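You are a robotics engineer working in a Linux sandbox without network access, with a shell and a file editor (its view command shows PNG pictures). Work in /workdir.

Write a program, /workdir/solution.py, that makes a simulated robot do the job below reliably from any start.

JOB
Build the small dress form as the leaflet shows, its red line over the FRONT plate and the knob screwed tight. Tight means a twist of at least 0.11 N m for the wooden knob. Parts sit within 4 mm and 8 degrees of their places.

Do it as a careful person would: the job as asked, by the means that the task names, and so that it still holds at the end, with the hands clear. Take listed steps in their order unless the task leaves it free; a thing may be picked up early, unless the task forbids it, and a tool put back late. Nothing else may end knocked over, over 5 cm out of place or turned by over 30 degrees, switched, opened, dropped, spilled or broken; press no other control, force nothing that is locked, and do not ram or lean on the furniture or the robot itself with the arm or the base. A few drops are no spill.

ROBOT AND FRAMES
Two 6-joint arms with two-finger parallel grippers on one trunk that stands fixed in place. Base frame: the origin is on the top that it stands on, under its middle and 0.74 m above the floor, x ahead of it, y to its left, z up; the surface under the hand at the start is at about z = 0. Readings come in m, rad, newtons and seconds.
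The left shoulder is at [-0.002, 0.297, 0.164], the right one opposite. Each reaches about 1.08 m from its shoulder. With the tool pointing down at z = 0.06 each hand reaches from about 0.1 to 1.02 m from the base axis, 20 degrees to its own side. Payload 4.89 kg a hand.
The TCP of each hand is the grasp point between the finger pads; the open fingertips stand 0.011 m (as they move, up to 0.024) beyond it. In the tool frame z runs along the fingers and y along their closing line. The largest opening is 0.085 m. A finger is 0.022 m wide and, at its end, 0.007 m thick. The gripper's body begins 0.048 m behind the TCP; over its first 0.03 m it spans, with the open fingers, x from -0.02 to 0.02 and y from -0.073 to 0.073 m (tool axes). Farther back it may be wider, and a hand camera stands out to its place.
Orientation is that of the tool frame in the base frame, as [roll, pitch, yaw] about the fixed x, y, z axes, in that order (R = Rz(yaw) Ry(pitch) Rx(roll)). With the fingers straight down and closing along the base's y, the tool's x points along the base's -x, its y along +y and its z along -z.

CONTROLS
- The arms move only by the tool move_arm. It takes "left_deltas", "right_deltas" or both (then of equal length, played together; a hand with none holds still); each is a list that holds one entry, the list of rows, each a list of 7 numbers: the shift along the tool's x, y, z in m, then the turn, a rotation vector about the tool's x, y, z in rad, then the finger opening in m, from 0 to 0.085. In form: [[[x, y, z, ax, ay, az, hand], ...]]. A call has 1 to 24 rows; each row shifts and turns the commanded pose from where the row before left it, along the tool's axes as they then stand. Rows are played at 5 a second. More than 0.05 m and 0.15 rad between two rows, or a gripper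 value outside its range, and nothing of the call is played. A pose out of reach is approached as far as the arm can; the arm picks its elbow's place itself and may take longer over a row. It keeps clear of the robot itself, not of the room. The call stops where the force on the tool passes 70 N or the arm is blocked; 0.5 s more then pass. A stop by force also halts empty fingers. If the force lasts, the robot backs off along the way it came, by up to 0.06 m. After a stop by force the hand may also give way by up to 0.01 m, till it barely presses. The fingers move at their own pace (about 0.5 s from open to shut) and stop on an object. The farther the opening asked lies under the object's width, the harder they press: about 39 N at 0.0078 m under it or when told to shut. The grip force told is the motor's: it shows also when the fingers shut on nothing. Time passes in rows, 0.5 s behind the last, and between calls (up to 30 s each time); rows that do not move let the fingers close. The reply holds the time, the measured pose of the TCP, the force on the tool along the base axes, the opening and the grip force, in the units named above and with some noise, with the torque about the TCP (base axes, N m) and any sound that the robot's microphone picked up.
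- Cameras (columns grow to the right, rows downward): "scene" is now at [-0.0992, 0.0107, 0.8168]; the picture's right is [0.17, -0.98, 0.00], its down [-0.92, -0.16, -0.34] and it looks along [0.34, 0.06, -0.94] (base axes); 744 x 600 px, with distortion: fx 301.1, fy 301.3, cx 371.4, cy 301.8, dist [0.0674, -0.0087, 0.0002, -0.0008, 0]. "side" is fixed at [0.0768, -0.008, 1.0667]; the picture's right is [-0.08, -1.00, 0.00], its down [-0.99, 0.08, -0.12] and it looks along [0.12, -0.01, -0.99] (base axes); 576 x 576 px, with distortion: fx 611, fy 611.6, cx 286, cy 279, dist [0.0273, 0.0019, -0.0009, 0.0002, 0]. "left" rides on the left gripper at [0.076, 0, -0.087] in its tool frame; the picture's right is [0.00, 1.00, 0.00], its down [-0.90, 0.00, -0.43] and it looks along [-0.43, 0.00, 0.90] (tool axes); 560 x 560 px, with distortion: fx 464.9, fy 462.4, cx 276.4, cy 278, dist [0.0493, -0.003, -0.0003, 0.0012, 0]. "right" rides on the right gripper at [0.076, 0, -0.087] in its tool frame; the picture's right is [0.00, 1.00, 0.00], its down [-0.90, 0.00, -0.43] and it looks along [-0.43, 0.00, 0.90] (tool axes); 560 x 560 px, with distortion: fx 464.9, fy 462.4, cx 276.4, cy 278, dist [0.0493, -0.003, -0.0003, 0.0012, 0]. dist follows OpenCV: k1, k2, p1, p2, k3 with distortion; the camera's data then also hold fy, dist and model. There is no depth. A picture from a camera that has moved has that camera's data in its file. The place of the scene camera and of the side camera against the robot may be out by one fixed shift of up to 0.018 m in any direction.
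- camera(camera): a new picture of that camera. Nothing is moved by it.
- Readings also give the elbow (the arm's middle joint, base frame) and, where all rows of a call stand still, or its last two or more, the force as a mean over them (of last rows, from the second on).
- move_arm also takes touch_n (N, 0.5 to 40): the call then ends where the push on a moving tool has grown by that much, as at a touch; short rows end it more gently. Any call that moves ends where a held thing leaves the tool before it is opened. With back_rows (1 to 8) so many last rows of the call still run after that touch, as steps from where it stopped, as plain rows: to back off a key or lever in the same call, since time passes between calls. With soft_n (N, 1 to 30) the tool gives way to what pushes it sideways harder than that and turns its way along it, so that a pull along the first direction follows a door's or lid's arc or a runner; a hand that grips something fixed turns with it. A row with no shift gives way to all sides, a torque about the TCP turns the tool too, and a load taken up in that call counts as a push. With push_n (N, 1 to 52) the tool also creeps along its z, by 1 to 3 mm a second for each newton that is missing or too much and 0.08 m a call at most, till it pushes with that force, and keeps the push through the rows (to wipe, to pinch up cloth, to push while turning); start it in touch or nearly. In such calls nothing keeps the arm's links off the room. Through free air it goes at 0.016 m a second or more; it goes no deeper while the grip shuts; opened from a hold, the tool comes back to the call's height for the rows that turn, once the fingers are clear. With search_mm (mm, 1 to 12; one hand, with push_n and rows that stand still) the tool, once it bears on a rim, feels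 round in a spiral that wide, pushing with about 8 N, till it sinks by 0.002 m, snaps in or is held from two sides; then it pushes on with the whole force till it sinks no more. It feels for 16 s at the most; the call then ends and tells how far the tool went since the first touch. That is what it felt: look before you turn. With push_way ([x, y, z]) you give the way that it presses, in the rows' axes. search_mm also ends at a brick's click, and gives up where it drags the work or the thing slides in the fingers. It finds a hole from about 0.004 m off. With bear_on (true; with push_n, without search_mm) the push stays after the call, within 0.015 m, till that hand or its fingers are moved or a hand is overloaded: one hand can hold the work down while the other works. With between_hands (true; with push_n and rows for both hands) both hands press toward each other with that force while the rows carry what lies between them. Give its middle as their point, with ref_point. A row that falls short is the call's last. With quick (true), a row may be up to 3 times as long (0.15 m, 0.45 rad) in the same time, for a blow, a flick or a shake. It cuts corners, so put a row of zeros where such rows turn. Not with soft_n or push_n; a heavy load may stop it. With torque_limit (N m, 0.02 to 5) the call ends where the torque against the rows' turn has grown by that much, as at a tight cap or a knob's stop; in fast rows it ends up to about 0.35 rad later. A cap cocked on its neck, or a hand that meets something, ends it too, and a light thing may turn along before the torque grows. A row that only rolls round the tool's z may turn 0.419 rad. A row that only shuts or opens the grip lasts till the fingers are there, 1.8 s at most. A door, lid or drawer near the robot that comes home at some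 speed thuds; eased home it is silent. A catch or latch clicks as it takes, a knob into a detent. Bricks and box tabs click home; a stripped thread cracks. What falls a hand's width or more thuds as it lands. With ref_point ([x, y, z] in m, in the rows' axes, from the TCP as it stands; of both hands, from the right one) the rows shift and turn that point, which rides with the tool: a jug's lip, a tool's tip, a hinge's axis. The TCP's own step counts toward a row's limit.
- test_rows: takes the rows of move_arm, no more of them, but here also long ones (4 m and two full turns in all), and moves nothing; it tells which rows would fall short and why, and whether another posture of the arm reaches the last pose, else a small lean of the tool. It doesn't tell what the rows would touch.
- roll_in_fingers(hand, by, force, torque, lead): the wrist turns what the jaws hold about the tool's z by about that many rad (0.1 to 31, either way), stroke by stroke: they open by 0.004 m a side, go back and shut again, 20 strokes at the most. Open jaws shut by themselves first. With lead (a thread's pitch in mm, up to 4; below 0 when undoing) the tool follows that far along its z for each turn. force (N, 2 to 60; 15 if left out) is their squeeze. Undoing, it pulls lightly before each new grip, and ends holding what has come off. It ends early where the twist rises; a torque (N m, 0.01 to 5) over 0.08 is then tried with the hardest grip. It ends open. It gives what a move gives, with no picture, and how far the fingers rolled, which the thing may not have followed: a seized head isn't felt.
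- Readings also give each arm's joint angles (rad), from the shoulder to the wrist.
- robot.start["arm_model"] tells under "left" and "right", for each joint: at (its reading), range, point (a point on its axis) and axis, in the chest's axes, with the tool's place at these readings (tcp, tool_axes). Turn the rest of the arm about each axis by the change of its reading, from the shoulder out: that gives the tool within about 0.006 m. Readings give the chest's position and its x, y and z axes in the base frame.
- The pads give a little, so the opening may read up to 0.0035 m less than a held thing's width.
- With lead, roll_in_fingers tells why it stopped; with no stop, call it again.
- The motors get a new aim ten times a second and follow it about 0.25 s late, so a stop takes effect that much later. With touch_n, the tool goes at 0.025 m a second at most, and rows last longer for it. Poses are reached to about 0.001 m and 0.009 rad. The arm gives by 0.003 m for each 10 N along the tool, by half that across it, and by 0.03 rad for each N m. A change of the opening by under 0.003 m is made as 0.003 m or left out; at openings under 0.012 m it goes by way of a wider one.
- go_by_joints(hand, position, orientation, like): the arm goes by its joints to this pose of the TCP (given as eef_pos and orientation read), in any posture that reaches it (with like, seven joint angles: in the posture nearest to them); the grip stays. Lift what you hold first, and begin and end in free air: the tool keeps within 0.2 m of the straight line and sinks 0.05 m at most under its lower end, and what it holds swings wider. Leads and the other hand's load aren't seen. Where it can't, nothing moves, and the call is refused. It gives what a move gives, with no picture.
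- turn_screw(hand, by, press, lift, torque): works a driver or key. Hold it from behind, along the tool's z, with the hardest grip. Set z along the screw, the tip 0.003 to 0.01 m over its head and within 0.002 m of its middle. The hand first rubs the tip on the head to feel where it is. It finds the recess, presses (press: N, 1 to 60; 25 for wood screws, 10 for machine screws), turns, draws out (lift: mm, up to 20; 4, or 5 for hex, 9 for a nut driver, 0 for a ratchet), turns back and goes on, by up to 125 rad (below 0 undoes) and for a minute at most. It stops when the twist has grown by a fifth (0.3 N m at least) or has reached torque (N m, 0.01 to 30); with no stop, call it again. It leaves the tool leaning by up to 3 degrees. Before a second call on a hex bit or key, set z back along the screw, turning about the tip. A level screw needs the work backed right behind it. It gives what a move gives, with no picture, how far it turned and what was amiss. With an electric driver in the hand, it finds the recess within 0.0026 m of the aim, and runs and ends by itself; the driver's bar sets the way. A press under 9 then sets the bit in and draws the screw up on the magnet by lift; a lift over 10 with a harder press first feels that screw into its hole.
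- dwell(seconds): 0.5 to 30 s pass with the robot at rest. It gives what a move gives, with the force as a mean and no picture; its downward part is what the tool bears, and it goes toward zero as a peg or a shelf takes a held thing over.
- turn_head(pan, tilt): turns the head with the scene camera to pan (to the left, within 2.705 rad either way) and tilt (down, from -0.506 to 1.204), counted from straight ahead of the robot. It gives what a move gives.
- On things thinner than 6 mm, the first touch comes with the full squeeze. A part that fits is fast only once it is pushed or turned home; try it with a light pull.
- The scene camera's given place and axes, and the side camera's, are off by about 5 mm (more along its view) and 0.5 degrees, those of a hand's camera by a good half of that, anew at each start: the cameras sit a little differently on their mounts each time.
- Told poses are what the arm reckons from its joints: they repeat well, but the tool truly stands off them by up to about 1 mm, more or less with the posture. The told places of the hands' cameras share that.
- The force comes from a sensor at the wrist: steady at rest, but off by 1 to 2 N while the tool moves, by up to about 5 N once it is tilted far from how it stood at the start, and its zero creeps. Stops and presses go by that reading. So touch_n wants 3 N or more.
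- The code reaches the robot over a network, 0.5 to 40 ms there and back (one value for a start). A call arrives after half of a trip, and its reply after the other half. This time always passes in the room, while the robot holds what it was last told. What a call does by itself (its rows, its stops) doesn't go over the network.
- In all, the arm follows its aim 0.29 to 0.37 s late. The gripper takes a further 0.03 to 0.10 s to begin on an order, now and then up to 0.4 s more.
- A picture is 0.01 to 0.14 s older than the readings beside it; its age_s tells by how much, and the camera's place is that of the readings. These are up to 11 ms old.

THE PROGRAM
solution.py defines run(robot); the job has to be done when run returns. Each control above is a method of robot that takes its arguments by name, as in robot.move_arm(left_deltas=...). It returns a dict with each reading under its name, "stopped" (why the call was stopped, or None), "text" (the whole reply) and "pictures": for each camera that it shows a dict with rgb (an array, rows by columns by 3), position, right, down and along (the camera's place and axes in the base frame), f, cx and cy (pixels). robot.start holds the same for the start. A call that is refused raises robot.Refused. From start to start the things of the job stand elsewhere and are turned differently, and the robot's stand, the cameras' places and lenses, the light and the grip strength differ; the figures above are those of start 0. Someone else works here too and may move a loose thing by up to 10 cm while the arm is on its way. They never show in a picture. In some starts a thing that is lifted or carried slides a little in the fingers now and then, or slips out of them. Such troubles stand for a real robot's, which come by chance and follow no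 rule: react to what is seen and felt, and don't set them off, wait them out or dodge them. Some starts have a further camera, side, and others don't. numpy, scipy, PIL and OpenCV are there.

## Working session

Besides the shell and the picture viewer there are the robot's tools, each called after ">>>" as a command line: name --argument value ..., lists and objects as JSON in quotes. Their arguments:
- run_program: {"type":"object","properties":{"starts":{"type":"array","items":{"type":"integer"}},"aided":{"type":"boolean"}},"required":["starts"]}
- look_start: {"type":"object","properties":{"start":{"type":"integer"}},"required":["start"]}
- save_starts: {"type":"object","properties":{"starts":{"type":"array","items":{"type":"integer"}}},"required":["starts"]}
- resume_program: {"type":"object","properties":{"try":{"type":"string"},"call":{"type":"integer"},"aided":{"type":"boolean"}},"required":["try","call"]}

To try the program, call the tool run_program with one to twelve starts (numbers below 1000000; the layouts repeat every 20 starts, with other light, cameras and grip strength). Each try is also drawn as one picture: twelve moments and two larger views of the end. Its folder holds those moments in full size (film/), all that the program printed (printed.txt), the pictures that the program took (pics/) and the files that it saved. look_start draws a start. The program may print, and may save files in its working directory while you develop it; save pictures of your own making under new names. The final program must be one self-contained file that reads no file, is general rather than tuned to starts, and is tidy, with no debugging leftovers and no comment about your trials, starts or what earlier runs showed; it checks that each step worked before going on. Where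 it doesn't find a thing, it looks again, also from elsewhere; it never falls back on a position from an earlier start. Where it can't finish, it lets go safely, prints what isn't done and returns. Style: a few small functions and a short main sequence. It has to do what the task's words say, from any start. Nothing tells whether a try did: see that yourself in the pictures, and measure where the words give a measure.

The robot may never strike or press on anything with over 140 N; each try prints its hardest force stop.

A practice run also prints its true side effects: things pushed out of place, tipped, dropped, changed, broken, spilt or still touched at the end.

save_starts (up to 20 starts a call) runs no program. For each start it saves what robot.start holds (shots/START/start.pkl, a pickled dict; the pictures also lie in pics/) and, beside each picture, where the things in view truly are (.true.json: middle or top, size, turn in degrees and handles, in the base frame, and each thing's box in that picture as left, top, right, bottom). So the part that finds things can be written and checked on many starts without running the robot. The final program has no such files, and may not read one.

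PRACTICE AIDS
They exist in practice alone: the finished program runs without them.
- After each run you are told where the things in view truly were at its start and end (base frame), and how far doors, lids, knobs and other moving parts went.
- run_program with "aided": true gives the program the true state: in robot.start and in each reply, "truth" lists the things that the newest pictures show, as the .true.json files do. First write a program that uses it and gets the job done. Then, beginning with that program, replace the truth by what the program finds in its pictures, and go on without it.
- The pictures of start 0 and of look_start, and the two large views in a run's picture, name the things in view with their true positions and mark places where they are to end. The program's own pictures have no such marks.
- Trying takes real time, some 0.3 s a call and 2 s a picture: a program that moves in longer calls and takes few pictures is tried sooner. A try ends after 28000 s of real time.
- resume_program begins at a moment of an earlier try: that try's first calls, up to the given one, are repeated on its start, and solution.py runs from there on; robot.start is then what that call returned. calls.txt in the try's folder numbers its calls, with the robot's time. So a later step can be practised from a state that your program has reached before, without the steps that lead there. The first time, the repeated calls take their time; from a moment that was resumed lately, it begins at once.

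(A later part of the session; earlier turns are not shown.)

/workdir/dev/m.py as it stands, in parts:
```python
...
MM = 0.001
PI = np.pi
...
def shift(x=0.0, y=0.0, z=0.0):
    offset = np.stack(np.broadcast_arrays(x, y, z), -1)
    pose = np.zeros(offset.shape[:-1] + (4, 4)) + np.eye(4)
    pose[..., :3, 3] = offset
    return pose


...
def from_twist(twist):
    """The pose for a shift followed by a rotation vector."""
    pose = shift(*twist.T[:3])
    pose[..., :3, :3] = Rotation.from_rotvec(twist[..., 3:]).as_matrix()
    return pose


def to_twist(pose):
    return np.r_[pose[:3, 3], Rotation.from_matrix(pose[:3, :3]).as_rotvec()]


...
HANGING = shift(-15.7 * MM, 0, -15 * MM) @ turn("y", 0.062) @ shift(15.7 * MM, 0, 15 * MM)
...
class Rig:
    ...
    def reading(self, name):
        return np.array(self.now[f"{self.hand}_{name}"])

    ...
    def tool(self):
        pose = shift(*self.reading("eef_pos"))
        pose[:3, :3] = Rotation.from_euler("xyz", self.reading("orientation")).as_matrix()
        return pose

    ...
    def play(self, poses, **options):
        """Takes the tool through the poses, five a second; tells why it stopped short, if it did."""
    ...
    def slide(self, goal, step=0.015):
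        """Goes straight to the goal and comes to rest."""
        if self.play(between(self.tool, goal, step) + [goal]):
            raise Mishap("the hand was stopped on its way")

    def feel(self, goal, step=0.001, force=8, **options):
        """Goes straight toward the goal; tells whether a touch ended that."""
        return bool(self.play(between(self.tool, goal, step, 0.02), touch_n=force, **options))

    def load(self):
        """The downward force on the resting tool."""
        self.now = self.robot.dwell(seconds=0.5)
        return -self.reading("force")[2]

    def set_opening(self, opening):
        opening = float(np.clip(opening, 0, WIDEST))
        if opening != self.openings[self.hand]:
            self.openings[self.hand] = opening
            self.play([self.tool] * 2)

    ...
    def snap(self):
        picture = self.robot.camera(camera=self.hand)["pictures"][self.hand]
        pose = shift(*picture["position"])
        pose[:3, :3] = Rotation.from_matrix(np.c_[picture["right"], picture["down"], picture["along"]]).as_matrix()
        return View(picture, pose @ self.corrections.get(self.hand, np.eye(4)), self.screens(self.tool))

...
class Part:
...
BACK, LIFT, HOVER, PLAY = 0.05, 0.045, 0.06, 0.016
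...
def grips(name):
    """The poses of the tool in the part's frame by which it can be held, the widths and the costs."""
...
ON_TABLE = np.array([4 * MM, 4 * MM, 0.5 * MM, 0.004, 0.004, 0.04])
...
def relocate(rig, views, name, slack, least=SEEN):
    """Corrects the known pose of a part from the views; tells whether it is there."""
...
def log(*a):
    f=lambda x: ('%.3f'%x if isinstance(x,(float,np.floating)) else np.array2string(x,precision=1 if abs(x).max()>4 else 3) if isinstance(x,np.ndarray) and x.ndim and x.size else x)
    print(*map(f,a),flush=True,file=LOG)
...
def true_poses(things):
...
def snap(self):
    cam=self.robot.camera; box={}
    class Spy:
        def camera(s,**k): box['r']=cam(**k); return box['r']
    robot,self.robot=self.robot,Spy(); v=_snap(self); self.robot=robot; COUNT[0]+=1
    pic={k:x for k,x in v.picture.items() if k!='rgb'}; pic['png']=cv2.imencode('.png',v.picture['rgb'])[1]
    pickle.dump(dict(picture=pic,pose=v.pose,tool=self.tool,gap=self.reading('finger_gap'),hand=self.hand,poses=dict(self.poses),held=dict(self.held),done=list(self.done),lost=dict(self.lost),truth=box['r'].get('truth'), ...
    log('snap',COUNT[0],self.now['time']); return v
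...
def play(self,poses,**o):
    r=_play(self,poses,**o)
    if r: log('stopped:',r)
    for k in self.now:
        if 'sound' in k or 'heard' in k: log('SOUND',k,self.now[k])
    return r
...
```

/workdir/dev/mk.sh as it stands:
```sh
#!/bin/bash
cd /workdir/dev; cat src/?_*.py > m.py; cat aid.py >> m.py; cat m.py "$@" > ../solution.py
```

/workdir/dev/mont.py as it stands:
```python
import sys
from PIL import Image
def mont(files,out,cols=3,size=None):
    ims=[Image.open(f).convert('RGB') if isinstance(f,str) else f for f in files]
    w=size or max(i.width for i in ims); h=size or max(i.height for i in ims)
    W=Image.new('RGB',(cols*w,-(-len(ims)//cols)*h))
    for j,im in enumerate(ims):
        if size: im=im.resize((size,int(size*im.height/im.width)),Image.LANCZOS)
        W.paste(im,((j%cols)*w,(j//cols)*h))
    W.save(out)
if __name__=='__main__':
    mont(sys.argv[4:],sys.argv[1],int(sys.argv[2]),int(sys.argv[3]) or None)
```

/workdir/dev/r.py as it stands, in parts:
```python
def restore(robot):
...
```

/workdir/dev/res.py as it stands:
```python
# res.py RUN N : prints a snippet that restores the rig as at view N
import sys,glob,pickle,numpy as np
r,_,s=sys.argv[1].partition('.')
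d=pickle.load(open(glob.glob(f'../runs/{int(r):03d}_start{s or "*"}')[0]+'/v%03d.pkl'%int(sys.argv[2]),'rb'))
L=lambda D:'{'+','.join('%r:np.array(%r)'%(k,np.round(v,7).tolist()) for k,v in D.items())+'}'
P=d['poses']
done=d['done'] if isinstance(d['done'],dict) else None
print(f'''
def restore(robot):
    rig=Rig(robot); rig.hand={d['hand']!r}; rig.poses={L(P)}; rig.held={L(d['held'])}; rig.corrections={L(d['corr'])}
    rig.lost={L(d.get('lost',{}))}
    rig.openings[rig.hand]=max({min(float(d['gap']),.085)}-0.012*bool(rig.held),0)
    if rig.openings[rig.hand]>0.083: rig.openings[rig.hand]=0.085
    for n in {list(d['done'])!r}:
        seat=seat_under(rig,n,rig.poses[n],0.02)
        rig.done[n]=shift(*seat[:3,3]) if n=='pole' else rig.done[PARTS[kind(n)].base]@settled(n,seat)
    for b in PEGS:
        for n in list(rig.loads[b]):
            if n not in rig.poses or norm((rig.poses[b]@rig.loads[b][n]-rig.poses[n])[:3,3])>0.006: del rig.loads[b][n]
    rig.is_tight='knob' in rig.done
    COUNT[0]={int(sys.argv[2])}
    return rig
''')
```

```bash
cd /workdir/runs; sed -n '/===== knob/,$p' 019_start3/log.txt | grep -v "^travel" | cut -c1-170 | head -50; echo; sed -n '/===== first arm/,$p' 019_start16/log.txt | grep -v "^travel" | cut -c1-200 | head -90
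```

```text
===== knob 689.200
snap 70 694.100
relocate knob [ 0.046 -0.53   0.03  -0.004  0.002 -1.082] 0.848 True
plan knob 6 84
take knob left [  -0.     0.    30.3 1993.  2428.5   -0. ] 0.027
snap 71 699.500
relocate knob [-0.147  0.216 -0.004 -0.094 -0.031 -0.026] 0.859 True
gap 0.027 22.9 [-0.8 -0.4  0.3]
lifted knob 0.027 0.400
lifted knob 0.027 0.300
lifted knob 0.027 0.800
snap 72 713.600
peep [50 54 56 50 46 18 10 47 51 63 61 53 44  0  0 46 55] [1 1 1 1 1 1 1 1 1 1 1 1 1 1 1 1 1]
MISHAP it slipped out of the fingers
snap 73 723.900
snap 74 727.800
hunt knob [0.116 0.089 0.   ] 60 0.844 [  89.6  102.9    0.   -54.1 -116.4   89.3]
snap 75 737.700
snap 76 741.400
snap 77 745.200
inspect knob [  87.5  100.9   -1.3 -195.9   28.6  130.6] 0.773 True
plan knob 6 0
plan knob 0 0
plan knob 10 664
take knob left [   -0.8    -3.9    33.8 -2288.5 -1878.1  -301.3] 0.027
snap 78 766.600
relocate knob [-0.222  0.489  0.072  0.031  0.03  -0.141] 0.796 True
gap 0.028 22.7 [-0.7 -0.1  0.6]
lifted knob 0.028 1.200
lifted knob 0.028 0.800
lifted knob 0.028 0.600
snap 79 785.300
in hand knob [  -0.7   -0.1    0.1 -105.5   33.1   -7. ] 0.648
stopped: stopped in row 13 (left hand): the force on the tool changed by as much as was asked; the commanded pose now lies on the row's line, as far along as the tool got
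set down True [-0.3 -1.  -2.  -0.6  5.9  5.1]
snap 80 798.600
relocate knob [-1.065 -1.079 -0.028  0.054 -0.    -1.287] 0.700 True
plan knob 6 84
take knob left [  -0.     0.    30.3 1993.  2428.5   -0. ] 0.027
snap 81 803.100
relocate knob [ 1.121 -1.24  -0.003 -0.058 -0.029  0.322] 0.650 True
gap 0.031 22.6 [-1.2 -0.6 -0.6]
lifted knob 0.031 0.300
lifted knob 0.031 0.200
lifted knob 0.031 1.100
snap 82 816.800
peep [49 52 53 50 46 16 25 47 50 63 61 53 44  0  0 44 53] [1 1 1 1 1 1 1 1 1 1 1 1 1 1 1 1 1]
snap 83 821.500
in hand knob [  -0.6   -5.2   -5.6 -201.3  -39.6    3.5] 0.645
base pole [ -0.2   0.3  -0.   -8.7 -11.1   0.3] 0.741

===== first arm 990.600
snap 85 994.700
relocate first arm [ 0.44   0.673 -0.082 -0.049 -0.144 -0.081] 0.806 True
plan first arm 2 9
take first arm right [   2.8    0.8   -3.4 3114.7  410.1   -0. ] 0.021
snap 86 1002.900
relocate first arm [-0.2  0.5  0.  -0.1  0.2  9.4] 0.894 True
gap 0.020 39.8 [1.8 1.7 0.5]
lifted first arm 0.020 2.400
lifted first arm 0.020 1.100
lifted first arm 0.020 1.200
snap 87 1017.700
peep [ 40 132  35  15  26  72 112 142 162 181  26  18  42  94 165 180 218] [0 1 1 1 1 1 0 0 0 1 1 1 1 1 0 0 1]
snap 88 1027.800
in hand first arm [  0.1   0.8   3.5  17.4 -41.1  23.5] 0.741
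base bust [  1.3  -0.1  -0.2  -3.    7.  -25.3] 0.705
snap 89 1032.600
in hand first arm [  0.2   0.3  -0.1  -2.7  -1.5 -16. ] 0.644
base bust [  1.1   0.1  -0.1  -2.1   8.  -25.8] 0.700
stopped: stopped in row 5 (right hand): the force on the tool changed by as much as was asked; the commanded pose now lies on the row's line, as far along as the tool got
try (0, 0) 0.000 True 22.367 [0.8 1.4 1.6]
snap 90 1038.600
peep [ 44 141  42   6  22  91 119 158 168 180  33  19  34 104 168 189 230] [0 1 1 1 1 0 0 0 0 1 1 1 1 1 0 0 1]
snap 91 1041.300
in hand first arm [-0.2  0.1  0.   0.3  8.8 11. ] 0.821
base bust [  1.1   0.   -0.1  -1.6   6.7 -25.8] 0.819
snap 92 1047.400
in hand first arm [ 0.2 -0.1  0.   0.1 -7.9 16.8] 0.628
base bust [  1.1   0.    0.1  -2.    5.8 -25.8] 0.765
try (0, 0) 0.000 False 2.696 [ 0.7  0.7 -0.6]
stopped: stopped in row 9 (right hand): the force on the tool changed by as much as was asked; the commanded pose now lies on the row's line, as far along as the tool got
seat -1.302 [0.9 1.  1.7]
snap 93 1064.700
snap 94 1076.000
relocate first arm [ -2.3  -1.7  -0.2   2.4 -27.8 -19.1] 0.872 True
seated first arm [ -2.3  -1.7  -0.2   2.4 -27.8 -19.1] 0 0
===== second arm 1076.000
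snap 95 1081.000
relocate second arm [ 0.4  3.9 -0.1 -2.4  1.7 46.4] 0.787 True
plan second arm 1 4
take second arm left [    2.8    -0.8    -3.4 -3114.7   410.1     0. ] 0.021
snap 96 1093.700
relocate second arm [ 0.064 -0.206 -0.006  0.152  0.18  -1.032] 0.909 True
gap 0.021 39.7 [-0.2 -0.2  1.8]
lifted second arm 0.021 3.200
lifted second arm 0.021 2.600
lifted second arm 0.021 3.400
snap 97 1108.000
peep [ 41 155 153 150 109  64  37  18  51 197 210 199 181  88  47  15  60] [0 1 0 0 0 1 1 1 1 1 0 0 1 1 1 1 1]
snap 98 1112.100
in hand second arm [   3.5   -2.9   10.9  -92.3 -377.9  -38.1] 0.615
base bust [ -4.7   0.4  -0.   -2.9 -24.6  -1.4] 0.723
stopped: stopped in row 3 (left hand): the force on the tool changed by as much as was asked; the commanded pose now lies on the row's line, as far along as the tool got
snap 99 1116.900
in hand second arm [  -9.1    4.3    1.1 -102.7 -331.5  -48.3] 0.642
base bust [ -4.7   0.4  -0.2  -2.8 -25.7  -1.4] 0.592
stopped: stopped in row 9 (left hand): the force on the tool changed by as much as was asked; the commanded pose now lies on the row's line, as far along as the tool got
stopped: stopped in row 7 (left hand): the force on the tool changed by as much as was asked; the commanded pose now lies on the row's line, as far along as the tool got
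try (0, 0) 0.000 True 49.337 [ 2.1 -0.2 -2.7]
stopped: stopped in row 7 (left hand): the force on the tool changed by as much as was asked; the commanded pose now lies on the row's line, as far along as the tool got
snap 100 1125.700
peep [139 301 305 301 221 186 123 114 240 275 268 163 341 263 119 104 229] [0 1 0 0 0 1 1 1 1 1 0 0 0 1 1 1 1]
snap 101 1128.200
in hand second arm [  -7.8    1.4    3.2  -56.3 -334.4  -14.2] 0.635
base bust [-1.5 -0.5 -0.6 -6.1 -6.1 -7.9] 0.771
snap 102 1134.800
in hand second arm [   1.4   -0.4    1.3   -8.1 -145.5  -46. ] 0.712
base bust [ -2.2   0.3  -0.8  -5.6  -4.5 -16.5] 0.726
stopped: stopped in row 8 (left hand): the force on the tool changed by as much as was asked; the commanded pose now lies on the row's line, as far along as the tool got
stopped: stopped in row 6 (left hand): the force on the tool changed by as much as was asked; the commanded pose now lies on the row's line, as far along as the tool got
try (0, 0) 0.000 True 22.035 [ 2.8  1.3 -0.1]
snap 103 1141.900
peep [154 318 310 318 263 223 181 135 272 115 162 217 151 279 161 123 270] [0 0 0 0 0 0 0 0 0 0 0 0 0 0 0 0 0]
snap 104 1143.600
in hand second arm [ -17.     0.4    8.   -16.7 -237.1  -13.6] 0.810
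base bust [-0.5 -0.7  0.1 -5.6 -2.5  9.5] 0.705
MISHAP there is no free way for the arm
MISHAP there is no room to put it down
MISHAP there is no room to put it down
MISHAP there is no room to put it down
MISHAP there is no room to put it down
MISHAP there is no room to put it down
MISHAP there is no room to put it down
MISHAP there is no room to put it down
MISHAP there is no room to put it down
MISHAP there is no room to put it down
Traceback (most recent call last):
  File "solution.py", line 1466, in build_in
    bring(rig, name)
    ~~~~~^^^^^^^^^^^
```

```bash
cd /workdir/runs; for s in 1 2 3 13 16 17 18 19; do grep "^lifted" 019_start$s/log.txt | awk '{printf "%s:%s ", substr($2,1,2), $NF} END{print ""}'; done; for s in 2 13; do grep -B8 -A14 MISHAP 019_start$s/log.txt | grep -v "^travel\|^snap" | cut -c1-170; echo; done
```

```text
po:0.600 po:0.800 po:0.700 di:0.800 di:1.300 di:0.600 co:1.200 co:1.200 co:0.800 hi:1.200 hi:0.900 hi:1.800 wa:0.800 wa:0.500 wa:0.900 bu:0.800 bu:1.000 bu:1.100 ne:0.800 ne:0.900 ne:1.200 kn:0.400 kn:0.300 kn:0.500 fi:0.800 fi:0.600 fi:0.600 se:-0.700 se:-0.700 se:-0.500 
po:0.500 po:-0.200 po:0.200 di:1.600 di:0.600 di:0.700 co:0.500 co:0.300 co:0.200 hi:1.100 hi:1.200 hi:1.300 hi:0.800 hi:0.800 hi:1.100 wa:0.500 wa:0.800 wa:0.700 bu:1.600 bu:1.300 bu:1.700 ne:0.500 ne:0.800 ne:0.700 kn:0.700 kn:0.600 kn:1.100 fi:0.000 fi:0.700 fi:0.200 se:-0.300 se:1.000 se:0.300 
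po:0.900 po:0.600 po:-0.200 di:0.700 di:0.500 di:1.300 co:1.200 co:1.700 co:1.300 hi:0.800 hi:1.300 hi:1.100 hi:0.400 hi:0.800 hi:1.700 wa:0.000 wa:1.000 wa:0.700 bu:2.100 bu:1.800 bu:2.100 ne:0.600 ne:0.700 ne:0.400 kn:0.400 kn:0.300 kn:0.800 kn:1.200 kn:0.800 kn:0.600 kn:0.300 kn:0.200 kn:1.100 
po:1.500 po:1.600 po:1.500 di:0.100 di:0.300 di:0.400 co:1.100 co:1.300 co:0.800 co:1.200 co:0.600 co:1.000 co:0.600 co:1.500 co:0.400 co:-0.400 co:-0.500 co:0.000 co:-0.500 co:-0.100 co:-0.100 hi:0.600 hi:0.600 hi:0.400 hi:1.600 hi:1.200 hi:1.600 wa:0.600 wa:1.200 wa:1.700 bu:1.100 bu:1.100 bu:1.600 ne:0.800 ne:0.900 ne:1.400 kn:0.400 kn:0.100 kn:0.800 kn:0.300 kn:0.800 kn:0.100 fi:0.400 fi:1.000 fi:1.100 se:0.700 se:1.000 se:0.200 
po:0.800 po:0.800 po:1.300 di:1.400 di:0.700 di:1.300 co:1.100 co:0.600 co:1.000 hi:1.900 hi:1.500 hi:2.200 hi:0.800 hi:1.300 hi:0.600 wa:0.700 wa:0.700 wa:0.300 wa:0.700 wa:1.200 wa:1.000 bu:1.500 bu:2.100 bu:1.400 ne:1.000 ne:0.900 ne:0.500 kn:0.000 kn:-0.200 kn:0.100 kn:-0.600 kn:-0.200 kn:-0.400 fi:2.400 fi:1.100 fi:1.200 se:3.200 se:2.600 se:3.400 
po:1.300 po:1.100 po:0.700 di:0.000 di:0.300 di:0.500 co:0.600 co:0.600 co:1.000 hi:1.200 hi:0.900 hi:0.700 hi:1.000 hi:0.900 hi:1.000 wa:1.100 wa:1.300 wa:1.400 bu:0.900 bu:0.500 bu:1.200 ne:0.400 ne:0.900 ne:0.800 kn:1.000 kn:1.200 kn:1.000 fi:0.500 fi:0.900 fi:0.100 se:2.700 se:2.400 se:3.500 
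po:0.900 po:1.100 po:1.300 di:0.900 di:0.600 di:0.900 co:0.500 co:0.600 co:0.800 hi:0.900 hi:0.500 hi:0.800 hi:1.100 hi:0.800 hi:1.200 wa:1.000 wa:0.500 wa:0.600 bu:1.500 bu:1.700 bu:1.800 ne:1.300 ne:1.100 ne:1.000 kn:0.200 kn:0.300 kn:-0.300 fi:0.600 fi:0.500 fi:0.500 se:0.600 se:0.800 se:0.700 
po:0.800 po:1.200 po:0.800 di:1.000 di:0.800 di:1.300 co:0.000 co:0.300 co:0.200 hi:0.900 hi:0.900 hi:1.100 hi:1.400 hi:1.200 hi:0.700 wa:0.600 wa:0.900 wa:0.200 wa:0.500 wa:0.600 wa:0.600 bu:1.600 bu:1.100 bu:1.100 ne:0.300 ne:0.600 ne:0.700 kn:0.300 kn:0.600 kn:-0.300 fi:0.600 fi:0.300 fi:0.500 se:0.600 se:1.200 se:0.800 
relocate hip [ 0.027  0.328 -0.028 -0.387 -0.018 -2.124] 0.864 True
plan hip 1 2
take hip left [   10.5     1.4    23.7    -0.  -2007.1    -0. ] 0.054
relocate hip [ 0.9  5.4 -0.  -0.1  0.   0.3] 0.251 True
MISHAP it is not where it was
relocate hip [-0.884 -1.42   0.001 -0.001  0.006  3.334] 0.228 True
relocate hip [-7.6  0.3 -0.  -0.4  0.  21.3] 0.234 True
hunt hip [0.266 0.415 0.   ] 60 0.884 [ 200.1  380.8    0.8    4.2 -126.9 3046.7]
--
===== first arm 1120.100
relocate first arm [  1.8  -2.    0.5   3.7  -8.6 -56. ] 0.887 True
seated first arm [  1.8  -2.    0.5   3.7  -8.6 -56. ] 0 0
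END {'MISHAP': 1, 'hunt': 1}

relocate column [-0.285 -0.175  0.137  0.156  0.192 -0.44 ] 0.825 True
gap 0.028 36.2 [ 0.3 -0.6  0.8]
lifted column 0.028 1.100
lifted column 0.028 1.300
lifted column 0.028 0.800
peep [104 119 141 146 125  91  49  34  89 127 126 176 140  81   0   0  51] [1 1 1 1 1 1 1 1 1 1 1 1 1 1 1 1 1]
MISHAP it slipped out of the fingers
hunt column [0.134 0.089 0.   ] 60 0.596 [   67.7   165.3    47.9 -1566.5  2654.6    90.3]
inspect column [   64.1   171.9    51.4 -1717.5  2525.1  -214.3] 0.000 True
--
===== first arm 1450.200
relocate first arm [ -1.9  -2.5   0.5   0.7 -29.2  -0.6] 0.811 True
seated first arm [ -1.9  -2.5   0.5   0.7 -29.2  -0.6] 0 0
END {'MISHAP': 1, 'hunt': 3}
```

```bash
cd /workdir/dev; export OMP_NUM_THREADS=1; python rv.py 19.16 3 480 86:first,body,second 87:first 95:second,body 96:second,body 97:second 98:second,bust; sed -n '/===== second arm/,$p' ../runs/019_start17/log.txt | grep -v "^travel" | cut -c1-200 | head -20
```

```text
===== second arm 961.400
snap 86 964.500
relocate second arm [  0.8   3.    0.   -0.2   1.6 -12.6] 0.681 True
plan second arm 1 1
take second arm left [   2.8   -0.7   -3.4  410.1 3114.7   -0. ] 0.021
snap 87 971.700
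relocate second arm [-0.8  0.1 -0.1 -0.8  0.   9.3] 0.791 True
gap 0.021 20.9 [-1.1  0.4  1.4]
lifted second arm 0.021 2.700
lifted second arm 0.021 2.400
lifted second arm 0.021 3.500
snap 88 986.200
peep [163 144 137 139 175 201 276 191 189 164 123  71 143 196 280 170 185] [0 0 1 1 1 1 0 0 0 1 1 1 1 1 1 0 0]
snap 89 994.500
in hand second arm [   1.    -0.    -1.   -10.1  -55.3 -107. ] 0.666
base bust [ -0.5   0.9   0.1  -3.9  -2.1 -23.1] 0.715
snap 90 1001.800
in hand second arm [  0.   -0.4   0.6   1.8  14.1 -11.4] 0.822
base bust [ -0.2   0.6   0.4  -6.7  -6.2 -26.1] 0.742
try (0, 0) 0.000 False 2.597 [0.3 1.1 0.1]
```

View /workdir/pics/a.png

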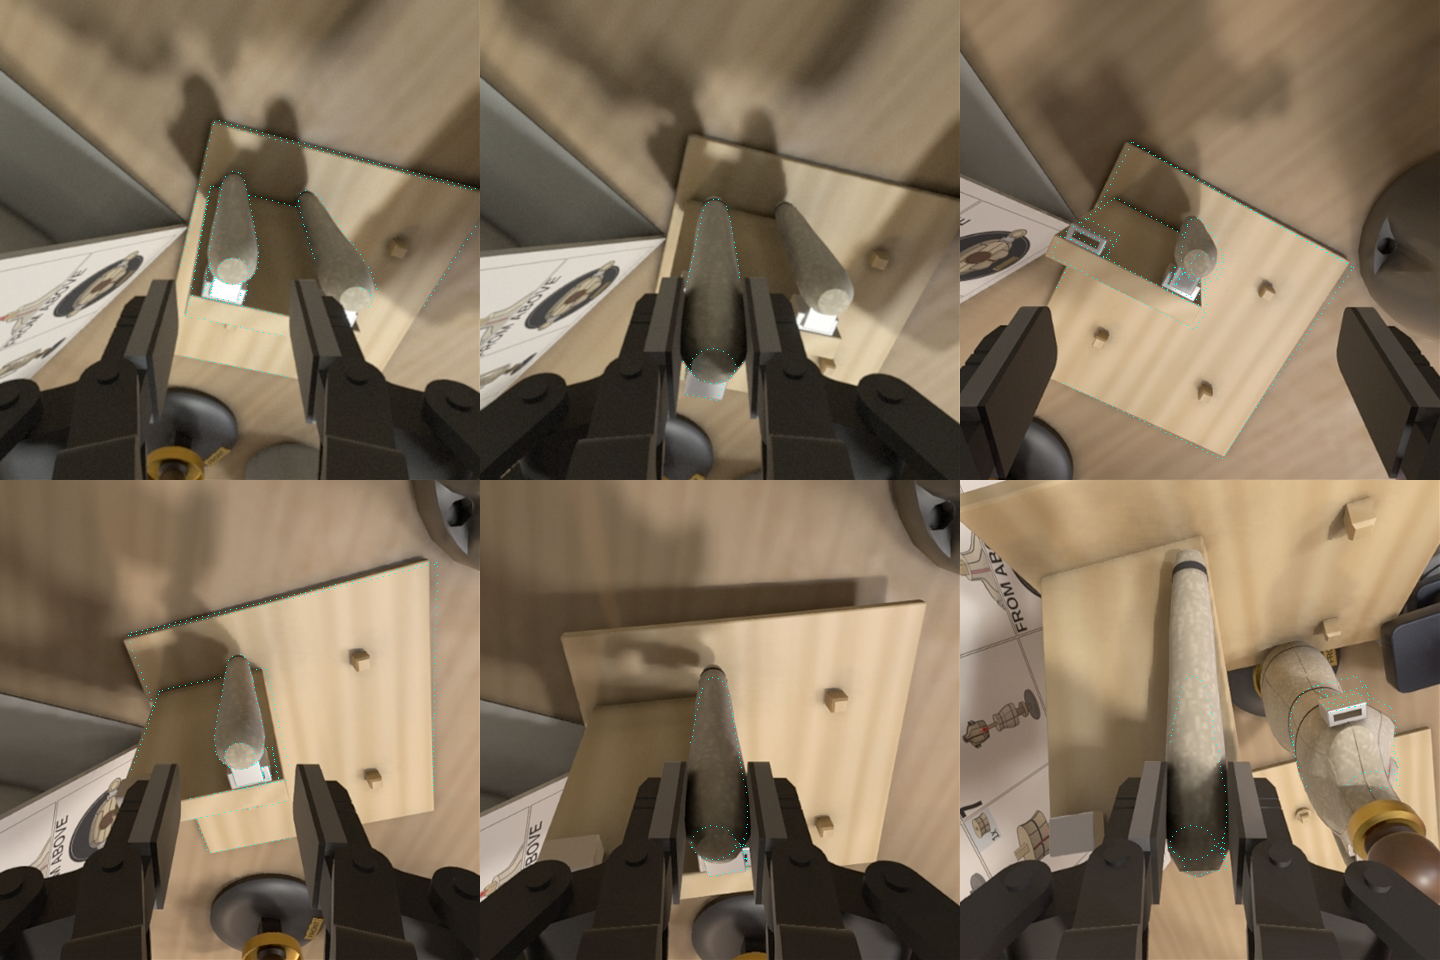

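```bash
cd /workdir/dev; export OMP_NUM_THREADS=1; python rv.py 19.17 3 480 87:second,body 88:second,body 89:second,body; cp ../pics/a.png ../pics/b.png; python rv.py 19.3 4 400 78:knob@knob,90 79:knob@knob,90 80:knob@knob,90 81:knob@knob,90 82:knob@knob,90 83:knob@knob,90 84:knob@knob,90 85:knob@knob,90; python - <<'E'
from PIL import Image
a,b=Image.open('../pics/a.png'),Image.open('../pics/b.png'); c=Image.new('RGB',(max(a.width,b.width),a.height+b.height)); c.paste(b,(0,0)); c.paste(a,(0,b.height)); c.save('../pics/a.png')
E
sed -n '/^snap 83/,$p' ../runs/019_start3/log.txt | grep -v "^travel" | cut -c1-170 | head -40
```

```text
snap 83 821.500
in hand knob [  -0.6   -5.2   -5.6 -201.3  -39.6    3.5] 0.645
base pole [ -0.2   0.3  -0.   -8.7 -11.1   0.3] 0.741
snap 84 825.600
in hand knob [-0.3 -0.  -0.  -6.8 -1.8 -0. ] 0.792
base pole [ -0.1   0.4   0.   -8.3 -11.4  -0.6] 0.790
try (0, 0) 0.000 False 4.599 [ 0.4 -0.3  2.2]
rolled 3.840 the grip shut on nothing [148.3  -6.6 284.4]
rolled 0.000 the jaws are shut, and hold nothing [148.3  -6.6 284.4]
rolled 0.000 the jaws are shut, and hold nothing [148.3  -6.6 284.4]
rolled 0.000 the jaws are shut, and hold nothing [148.3  -6.6 284.4]
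rolled 0.000 the jaws are shut, and hold nothing [148.3  -6.6 284.4]
snap 85 869.500
snap 86 872.500
relocate knob [  1.8   1.7 -11.1   2.7   0.7   0. ] 0.507 False
snap 87 874.500
snap 88 878.100
snap 89 882.000
inspect knob [  151.     -0.7   272.4  2200.7 -1836.4    56.9] 0.594 False
snap 90 892.300
snap 91 894.100
hunt knob [ 0.145 -0.013  0.   ] 40 0.000 [ 153.5   -9.9   30.2 2499.6 1310.5 -669.8]
snap 92 901.000
snap 93 909.100
hunt knob [ 0.08 -0.09  0.  ] 21 0.000 [ 150.6   -8.9   30.2 2060.2 1751.6  469.3]
snap 94 918.100
snap 95 922.700
hunt knob [0.08 0.09 0.  ] 0 0 None
snap 96 928.900
snap 97 933.500
hunt knob [ 0.26 -0.09  0.  ] 46 0.710 [  333.2   -28.6    30.  -2876.2  1012.5   458.3]
snap 98 940.000
snap 99 943.200
snap 100 948.000
inspect knob [  333.7   -26.     31.8  2778.7 -1092.6  -953.1] 0.000 True
snap 101 956.800
snap 102 961.500
hunt knob [0.26 0.09 0.  ] 0 0 None
snap 103 969.500
snap 104 974.400
```

View /workdir/pics/a.png

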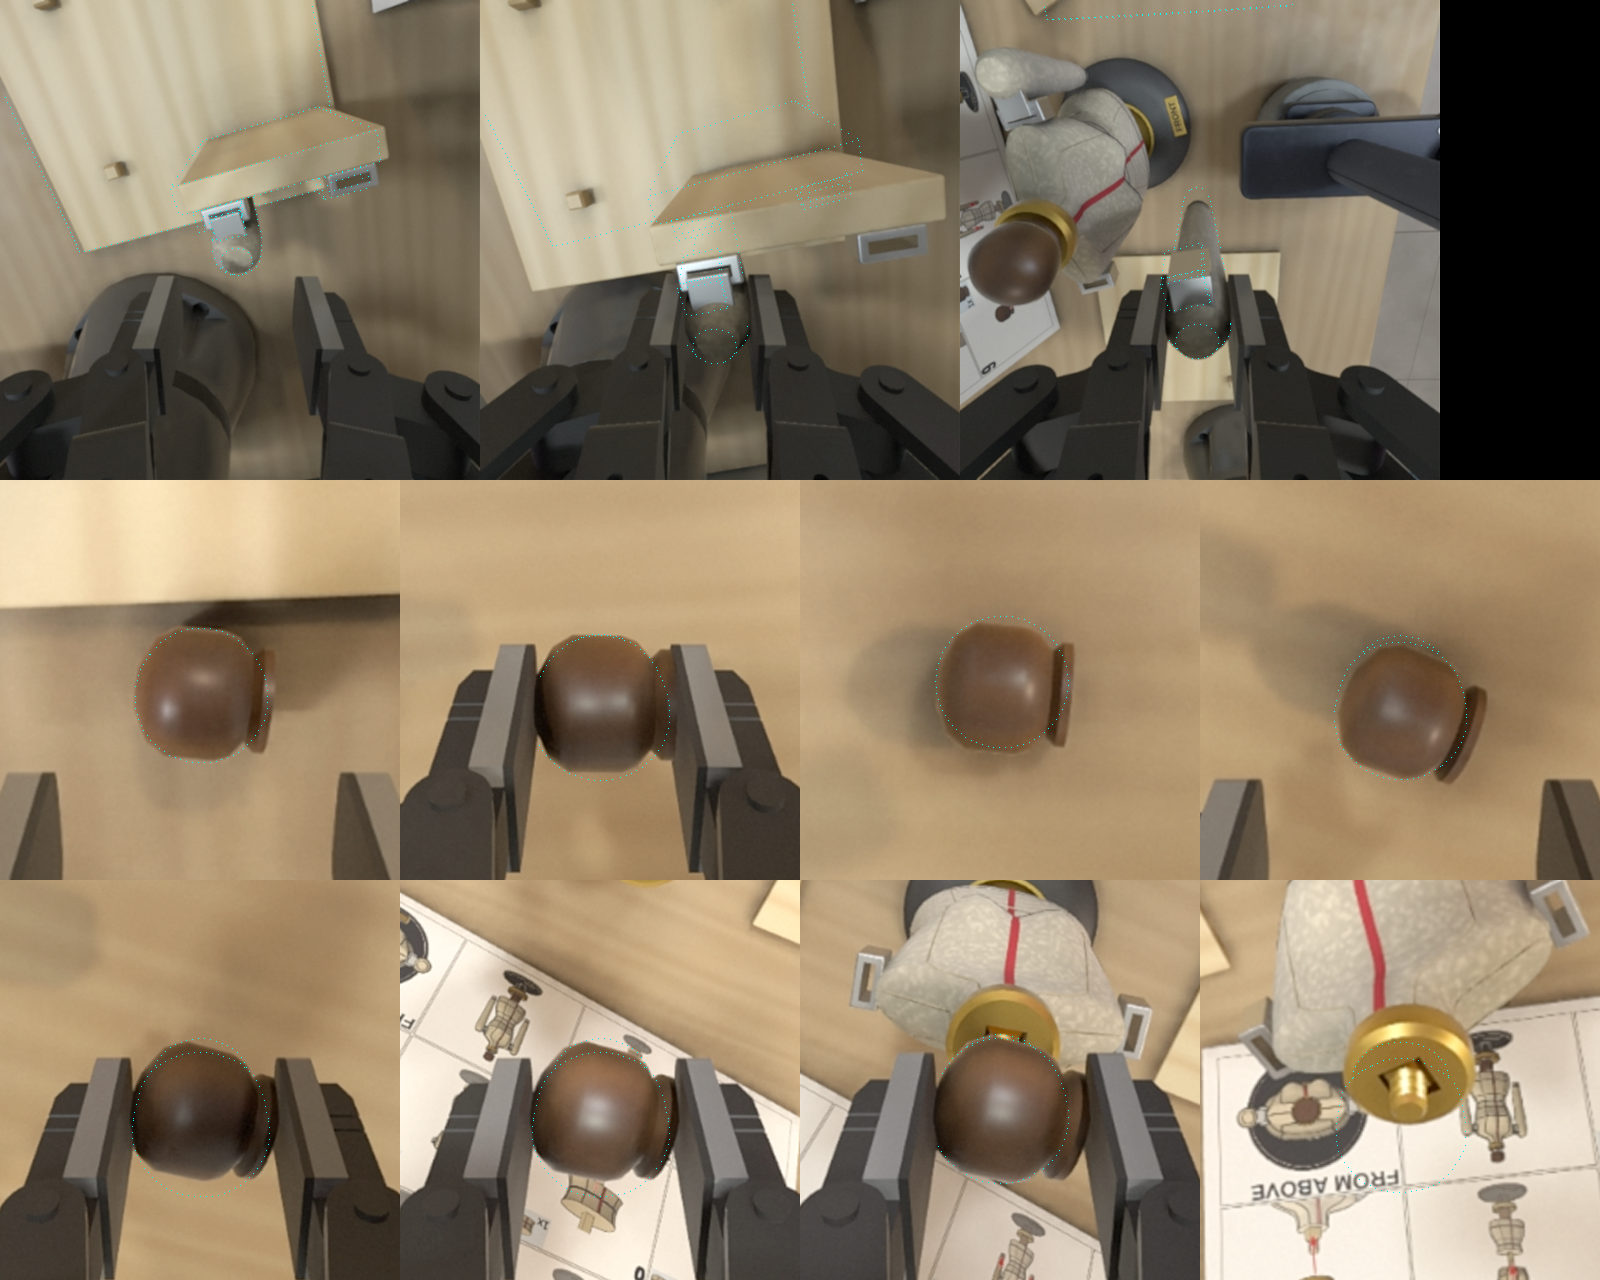

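```bash
cd /workdir/dev; grep -n "109[0-9]\.\|110[0-9]\." ../runs/019_start16/calls.txt | cut -c1-140; grep "97[0-9]\." ../runs/019_start17/calls.txt | cut -c1-140
```

```text
430:430 1093.7 s move_arm
431:431 1093.7 s camera
432:432 1095.1 s dwell
433:433 1098.3 s move_arm
434:434 1099.6 s move_arm
435:435 1100.6 s move_arm
436:436 1101.8 s move_arm
437:437 1102.9 s dwell
438:438 1104.1 s move_arm
439:439 1105.1 s dwell
440:440 1107.0 s move_arm
441:441 1108.0 s dwell
442:442 1108.0 s camera
380 971.7 s move_arm
381 971.8 s camera
382 973.1 s dwell
383 976.4 s move_arm
384 977.8 s move_arm
385 978.8 s move_arm
```

```bash
cd /workdir/dev; python res.py 19.16 96 > r.py; cat > e8.py <<'E'
def run(robot):
    rig=restore(robot); name='second arm'
    relocate(rig,[rig.snap()],name,ON_TABLE/2)
    pose=rig.poses[name].copy(); tools,widths,costs=grips('arm')
    g=np.argmin([norm(pose@T@shift(z=-BACK)-rig.tool) for T in tools]); in_part,width=tools[g],widths[g]
    hook=pose@inv(HANGING)@shift(-.0157,0,-.015)
    def raw(s=1):
        rig.now=robot.dwell(seconds=s); return np.r_[rig.reading('force'),rig.reading('moment')]
    def show(tag,s=1):
        w=raw(s)-tare; F=w[:3]; M=w[3:]+np.cross(rig.tool[:3,3]-hook[:3,3],F)
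        log(tag,'F',F@hook[:3,:3],'M',M@hook[:3,:3]*1000,'gap',rig.gap)
    tare=raw(2)
    for s in (.5,.5,2,2): show('rest',s)
    rig.feel(pose@in_part,0.004,7); show('down'); log(to_twist(inv(pose@in_part)@rig.tool)*1000)
    rig.set_opening(width-0.012); show('grip'); rig.snap()
    held=inv(rig.tool)@pose; T0=pose@inv(HANGING)@inv(held)
    rig.slide(T0); show('unhung'); rig.snap()
    def at(z,*r): return hook@from_twist(np.r_[0,0,z,r])@inv(hook)@T0
    rig.slide(at(.002,0,0,0)); show('up 2')
    rig.slide(at(.004,0,0,0)); show('up 4'); rig.snap()
    for ax in (2,1,0):
        for a in (.03,.06,0,-.03,-.06,0):
            rig.slide(at(.004,*np.eye(3)[ax]*a)); show('ax%d %.2f'%(ax,a))
    rig.snap()
    for z in (.007,.01,.015,.02,.03): rig.slide(at(z,0,0,0)); show('up %.3f'%z)
    rig.snap()
E
./mk.sh r.py e8.py
```

```text
(no output)
```

>>> resume_program --try "019_start16" --call 431

```text
start 16: the program ran to its end; ended at 1180 s after 67 calls; force stops 0; side effects: form arm is still touched; picture: runs/020_start16/film.png
truly, at the start (base frame, m): iron foot middle [0.139, 0.008, 0.019], turned -93.0 degrees; square pole middle [0.175, 0.295, 0.131], turned -92.0 degrees; pin dish middle [0.155, 0.193, 0.021], turned -92.0 degrees; wooden column middle [0.063, 0.299, 0.029], turned -92.0 degrees; hip piece middle [0.091, -0.182, 0.033], turned -69.0 degrees; waist piece middle [0.126, -0.28, 0.022], turned -69.0 degrees; bust piece middle [0.181, -0.151, 0.046], turned -71.0 degrees; neck plate middle [0.056, 0.231, 0.013], turned -92.0 degrees; arm middle [0.21, -0.273, 0.083], turned -69.0 degrees; arm middle [0.256, -0.256, 0.083], turned -69.0 degrees; wooden knob middle [0.054, 0.165, 0.022], turned -92.0 degrees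; dress form leaflet middle [0.386, -0.008, 0.133], turned -99.0 degrees; body parts board middle [0.156, -0.212, 0.067], turned -69.0 degrees
truly, at the end (base frame, m): iron foot middle [0.139, 0.008, 0.019], turned -93.0 degrees; square pole middle [0.139, 0.007, 0.135], turned -94.0 degrees; pin dish middle [0.139, 0.007, 0.044], turned -94.0 degrees; wooden column middle [0.14, 0.008, 0.063], turned -3.0 degrees; hip piece middle [0.141, 0.007, 0.109], turned -94.0 degrees; waist piece middle [0.139, 0.007, 0.148], turned -94.0 degrees; bust piece middle [0.136, 0.007, 0.2], turned -94.0 degrees; neck plate middle [0.139, 0.007, 0.243], turned -94.0 degrees; arm middle [0.212, -0.277, 0.113], turned -69.0 degrees; arm middle [0.143, 0.06, 0.159], turned 85.0 degrees; wooden knob middle [0.139, 0.006, 0.262], turned -153.0 degrees; body parts board middle [0.158, -0.212, 0.067], turned -69.0 degrees; dress form leaflet middle [0.387, -0.007, 0.133], turned -99.0 degrees
```

```bash
cd /workdir/runs; grep -v "^snap" 020_start16/log.txt | cut -c1-150
```

```text
relocate second arm [-0.  -0.2 -0.   0.3  0.3 -8.5] 0.912 True
rest F [ 0.131  0.054 -0.1  ] M [ 4.4 28.6  1.3] gap 0.037
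rest F [-0.016  0.223 -0.2  ] M [-28.1  20.5   5.1] gap 0.037
rest F [0.168 0.147 0.1  ] M [-14.3  20.9  13.4] gap 0.037
rest F [-0.223 -0.016 -0.1  ] M [ 21.1 -41.   -0.3] gap 0.037
down F [-0.25   0.968  0.199] M [-129.   -55.5   47.5] gap 0.037
[-0.089  1.286 -0.882 -1.531 -1.205  0.783]
grip F [1.652 0.076 0.803] M [-69.5  -0.9  64.6] gap 0.020
unhung F [-0.275  0.654  1.599] M [-22.9  16.2   1.3] gap 0.020
up 2 F [-0.33   0.244 -0.801] M [-22.4  39.5  23.8] gap 0.020
up 4 F [-0.554  0.228 -0.201] M [ -2.3 -81.8  12.8] gap 0.020
ax2 0.03 F [-0.456  0.729 -0.201] M [-103.   -41.7   -7.1] gap 0.020
ax2 0.06 F [1.044 0.435 0.102] M [-52.4  13.5  -1.9] gap 0.020
ax2 0.00 F [-0.896  1.235 -0.602] M [-119.2   15.7    0.4] gap 0.020
ax2 -0.03 F [-0.662  0.489 -0.901] M [-49.1 -73.7  67.1] gap 0.020
ax2 -0.06 F [ 0.903 -0.697 -0.098] M [-92.5 157.5 120. ] gap 0.020
ax2 0.00 F [-0.2    0.299 -0.701] M [-22.3  17.2   5.1] gap 0.020
ax1 0.03 F [-0.239  0.207 -0.401] M [-19.6 -11.   13.5] gap 0.020
ax1 0.06 F [ 0.084  0.723 -1.1  ] M [-96.7  48.   44.1] gap 0.020
ax1 0.00 F [-0.395  1.137 -0.701] M [-30.  -52.6  10.1] gap 0.020
ax1 -0.03 F [0.353 0.071 0.101] M [45.4 39.2  1.9] gap 0.020
ax1 -0.06 F [ 0.142 -0.707 -0.599] M [ 24.2 116.8  78.1] gap 0.020
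ax1 0.00 F [-0.332  0.245 -0.101] M [-24.7 -27.7  23.8] gap 0.020
ax0 0.03 F [ 0.6    0.402 -0.599] M [-30.2 117.7   8.8] gap 0.020
ax0 0.06 F [ 0.452  0.571 -0.299] M [-58.5  76.8  21.3] gap 0.020
ax0 0.00 F [-0.669 -0.049 -0.201] M [ 15.5 -78.3 -22.7] gap 0.020
ax0 -0.03 F [-0.102 -1.039 -0.8  ] M [135.4   8.2   0.8] gap 0.020
ax0 -0.06 F [-0.168  1.691 -0.301] M [-125.2  -22.2   41.1] gap 0.020
ax0 0.00 F [ 1.094  1.604 -0.099] M [-117.7   36.1   21.7] gap 0.020
up 0.007 F [ 0.055 -0.131 -0.3  ] M [42.3 22.8  7.8] gap 0.020
up 0.010 F [-0.509  0.859 -1.001] M [-116.7  -50.3   24.2] gap 0.020
up 0.015 F [-1.054  0.326 -0.702] M [ -43.  -153.8    4.5] gap 0.020
up 0.020 F [-0.722  0.082 -0.501] M [ 21.9 -89.6 -10.2] gap 0.020
up 0.030 F [-0.553  0.228 -0.901] M [ -7.3 -83.2  43.4] gap 0.020
```

```bash
cd /workdir/dev; cat > e8.py <<'E'
def run(robot):
    rig=restore(robot); name='second arm'; tools,widths,costs=grips('arm')
    g=np.argmin([norm(rig.poses[name]@T@shift(z=-BACK)-rig.tool) for T in tools]); in_part,width=tools[g],widths[g]
    def board():
        t=robot.camera(camera='left')['truth']; t=t['things'] if isinstance(t,dict) else t
        b=[x for x in t if x['name']=='body parts board']; a=[x for x in t if x['name']=='arm' and x['centre'][2]<.13]
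        return (np.r_[np.array(b[0]['centre'])*1000,b[0]['yaw'],b[0]['tilt']] if b else np.zeros(5)),true_poses(a)['first arm']
    for rep in range(2):
      for off in (0,2,-2,3,-3):
        for variant in (0,1,2):
            b0,pose=board(); rig.poses[name]=pose
            hook=pose@inv(HANGING)@shift(-.0157,0,-.015); tare=rig.load()
            goal=pose@in_part@shift(y=off*MM); rig.feel(goal,0.004,7); e1=to_twist(inv(goal)@rig.tool)[:3]*1000
            rig.set_opening(width-0.012)
            held=inv(rig.tool)@pose; T0=pose@inv(HANGING)@inv(held); gripped=rig.tool
            def at(z,*r): return hook@from_twist(np.r_[0,0,z,r])@inv(hook)@T0
            rig.slide(T0)
            if variant==1: rig.play([at(0,0,0,a) for a in (.05,.05,.05,-.05,-.05,-.05,0,0)])
            if variant==2: rig.play([at(.0005*k,.0,.04*np.cos(k*PI/4),.04*np.sin(k*PI/4)) for k in range(20)])
            rig.feel(at(.01,0,0,0),.004,15); w=rig.load()-tare; b1,_=board()
            log('off',off,'var',variant,e1,'w',w,'board',np.round(b1-b0,1))
            rig.feel(at(0.0005,0,0,0),.002,15); rig.set_opening(width+PLAY); rig.feel(rig.tool@shift(z=-BACK),0.005,10)
E
./mk.sh r.py e8.py
```

```text
(no output)
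```

>>> resume_program --try "019_start16" --call 431 --aided true

```text
start 16: the program ran to its end; ended at 1602 s after 350 calls; force stops 0; side effects: none; picture: runs/021_start16/film.png
truly, at the start (base frame, m): iron foot middle [0.139, 0.008, 0.019], turned -93.0 degrees; square pole middle [0.175, 0.295, 0.131], turned -92.0 degrees; pin dish middle [0.155, 0.193, 0.021], turned -92.0 degrees; wooden column middle [0.063, 0.299, 0.029], turned -92.0 degrees; hip piece middle [0.091, -0.182, 0.033], turned -69.0 degrees; waist piece middle [0.126, -0.28, 0.022], turned -69.0 degrees; bust piece middle [0.181, -0.151, 0.046], turned -71.0 degrees; neck plate middle [0.056, 0.231, 0.013], turned -92.0 degrees; arm middle [0.21, -0.273, 0.083], turned -69.0 degrees; arm middle [0.256, -0.256, 0.083], turned -69.0 degrees; wooden knob middle [0.054, 0.165, 0.022], turned -92.0 degrees; dress form leaflet middle [0.386, -0.008, 0.133], turned -99.0 degrees; body parts board middle [0.156, -0.212, 0.067], turned -69.0 degrees
truly, at the end (base frame, m): iron foot middle [0.139, 0.008, 0.019], turned -93.0 degrees; pin dish middle [0.139, 0.007, 0.044], turned -94.0 degrees; hip piece middle [0.141, 0.007, 0.109], turned -94.0 degrees; waist piece middle [0.139, 0.007, 0.148], turned -94.0 degrees; bust piece middle [0.136, 0.007, 0.2], turned -94.0 degrees; neck plate middle [0.139, 0.007, 0.243], turned -94.0 degrees; arm middle [0.22, -0.273, 0.083], turned -59.0 degrees; arm middle [0.143, 0.06, 0.159], turned 85.0 degrees; wooden knob middle [0.139, 0.006, 0.262], turned -153.0 degrees; body parts board middle [0.158, -0.222, 0.067], turned -59.0 degrees; dress form leaflet middle [0.388, -0.006, 0.133], turned -99.0 degrees
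```

```bash
cd /workdir/runs; grep -v "^snap" 021_start16/log.txt | cut -c1-150
```

```text
off 0 var 0 [-0.229  0.7   -0.333] w 0.500 board [2. 1. 0. 0. 0.]
off 0 var 1 [ 0.417 -0.178  0.649] w -0.700 board [0. 0. 0. 0. 0.]
off 0 var 2 [ 0.504  0.069 -0.656] w -0.400 board [ 0. -1.  0.  0.  0.]
off 2 var 0 [ 0.551 -0.139  0.376] w -0.900 board [-1.  0.  0.  0.  0.]
off 2 var 1 [ 0.547  0.704 -0.045] w 0.700 board [-2.  0.  0.  0.  0.]
off 2 var 2 [-0.094  0.22   0.081] w -0.800 board [-1.  0.  0. -1.  0.]
off -2 var 0 [-0.39  -0.515 -0.743] w 0.100 board [ 2. -1.  0.  2.  0.]
off -2 var 1 [ 0.73  -0.55  -0.618] w -0.400 board [2. 0. 0. 0. 0.]
off -2 var 2 [0.836 0.647 0.499] w -0.300 board [1. 0. 0. 1. 0.]
off 3 var 0 [ 0.849  0.018 -0.826] w -0.100 board [-2.  0.  0.  0.  0.]
off 3 var 1 [ 0.007 -0.555  0.423] w 0.600 board [-1.  0.  0. -1.  0.]
off 3 var 2 [ 0.279 -1.273 -0.145] w 0.100 board [-2.  0.  0.  0.  0.]
off -3 var 0 [-0.69  -0.062 -0.231] w -0.300 board [ 1. -1.  0.  1.  0.]
off -3 var 1 [-0.061 -0.119 -0.494] w 0.400 board [2. 0. 0. 1. 0.]
off -3 var 2 [-0.229  0.581  0.525] w -0.200 board [ 1. -1.  0.  2.  0.]
off 0 var 0 [-0.549 -0.053  0.173] w 0.200 board [0. 0. 0. 0. 0.]
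off 0 var 1 [-0.196  0.464  0.802] w -1.200 board [ 0. -1.  0.  0.  0.]
off 0 var 2 [ 0.433 -0.069 -0.754] w -0.700 board [ 0. -1.  0.  0.  0.]
off 2 var 0 [ 0.063  0.107 -0.89 ] w 0.200 board [-1.  0.  0.  0.  0.]
off 2 var 1 [ 0.583 -0.213 -0.229] w 0.000 board [-1.  0.  0.  0.  0.]
off 2 var 2 [ 0.538  0.345 -0.65 ] w 0.200 board [-1.  0.  0. -1.  0.]
off -2 var 0 [-0.03  -0.081 -0.258] w 0.700 board [ 1. -1.  0.  1.  0.]
off -2 var 1 [ 0.279 -0.386  0.317] w -0.200 board [1. 0. 0. 1. 0.]
off -2 var 2 [0.594 0.814 0.1  ] w -0.600 board [0. 0. 0. 1. 0.]
off 3 var 0 [0.365 0.449 0.116] w -0.300 board [-2.  0.  0.  0.  0.]
off 3 var 1 [ 0.641 -0.196  1.053] w 0.900 board [-2.  0.  0.  0.  0.]
off 3 var 2 [-0.503 -0.333  0.108] w -0.300 board [ 0.  2.  0. -2.  0.]
off -3 var 0 [ 0.091 -0.461 -0.993] w 0.000 board [ 2. -2.  0.  2.  0.]
off -3 var 1 [ 0.317 -0.097  0.088] w 0.700 board [2. 1. 0. 1. 0.]
off -3 var 2 [0.3   0.222 0.309] w -0.800 board [ 2. -2.  0.  2.  0.]
```

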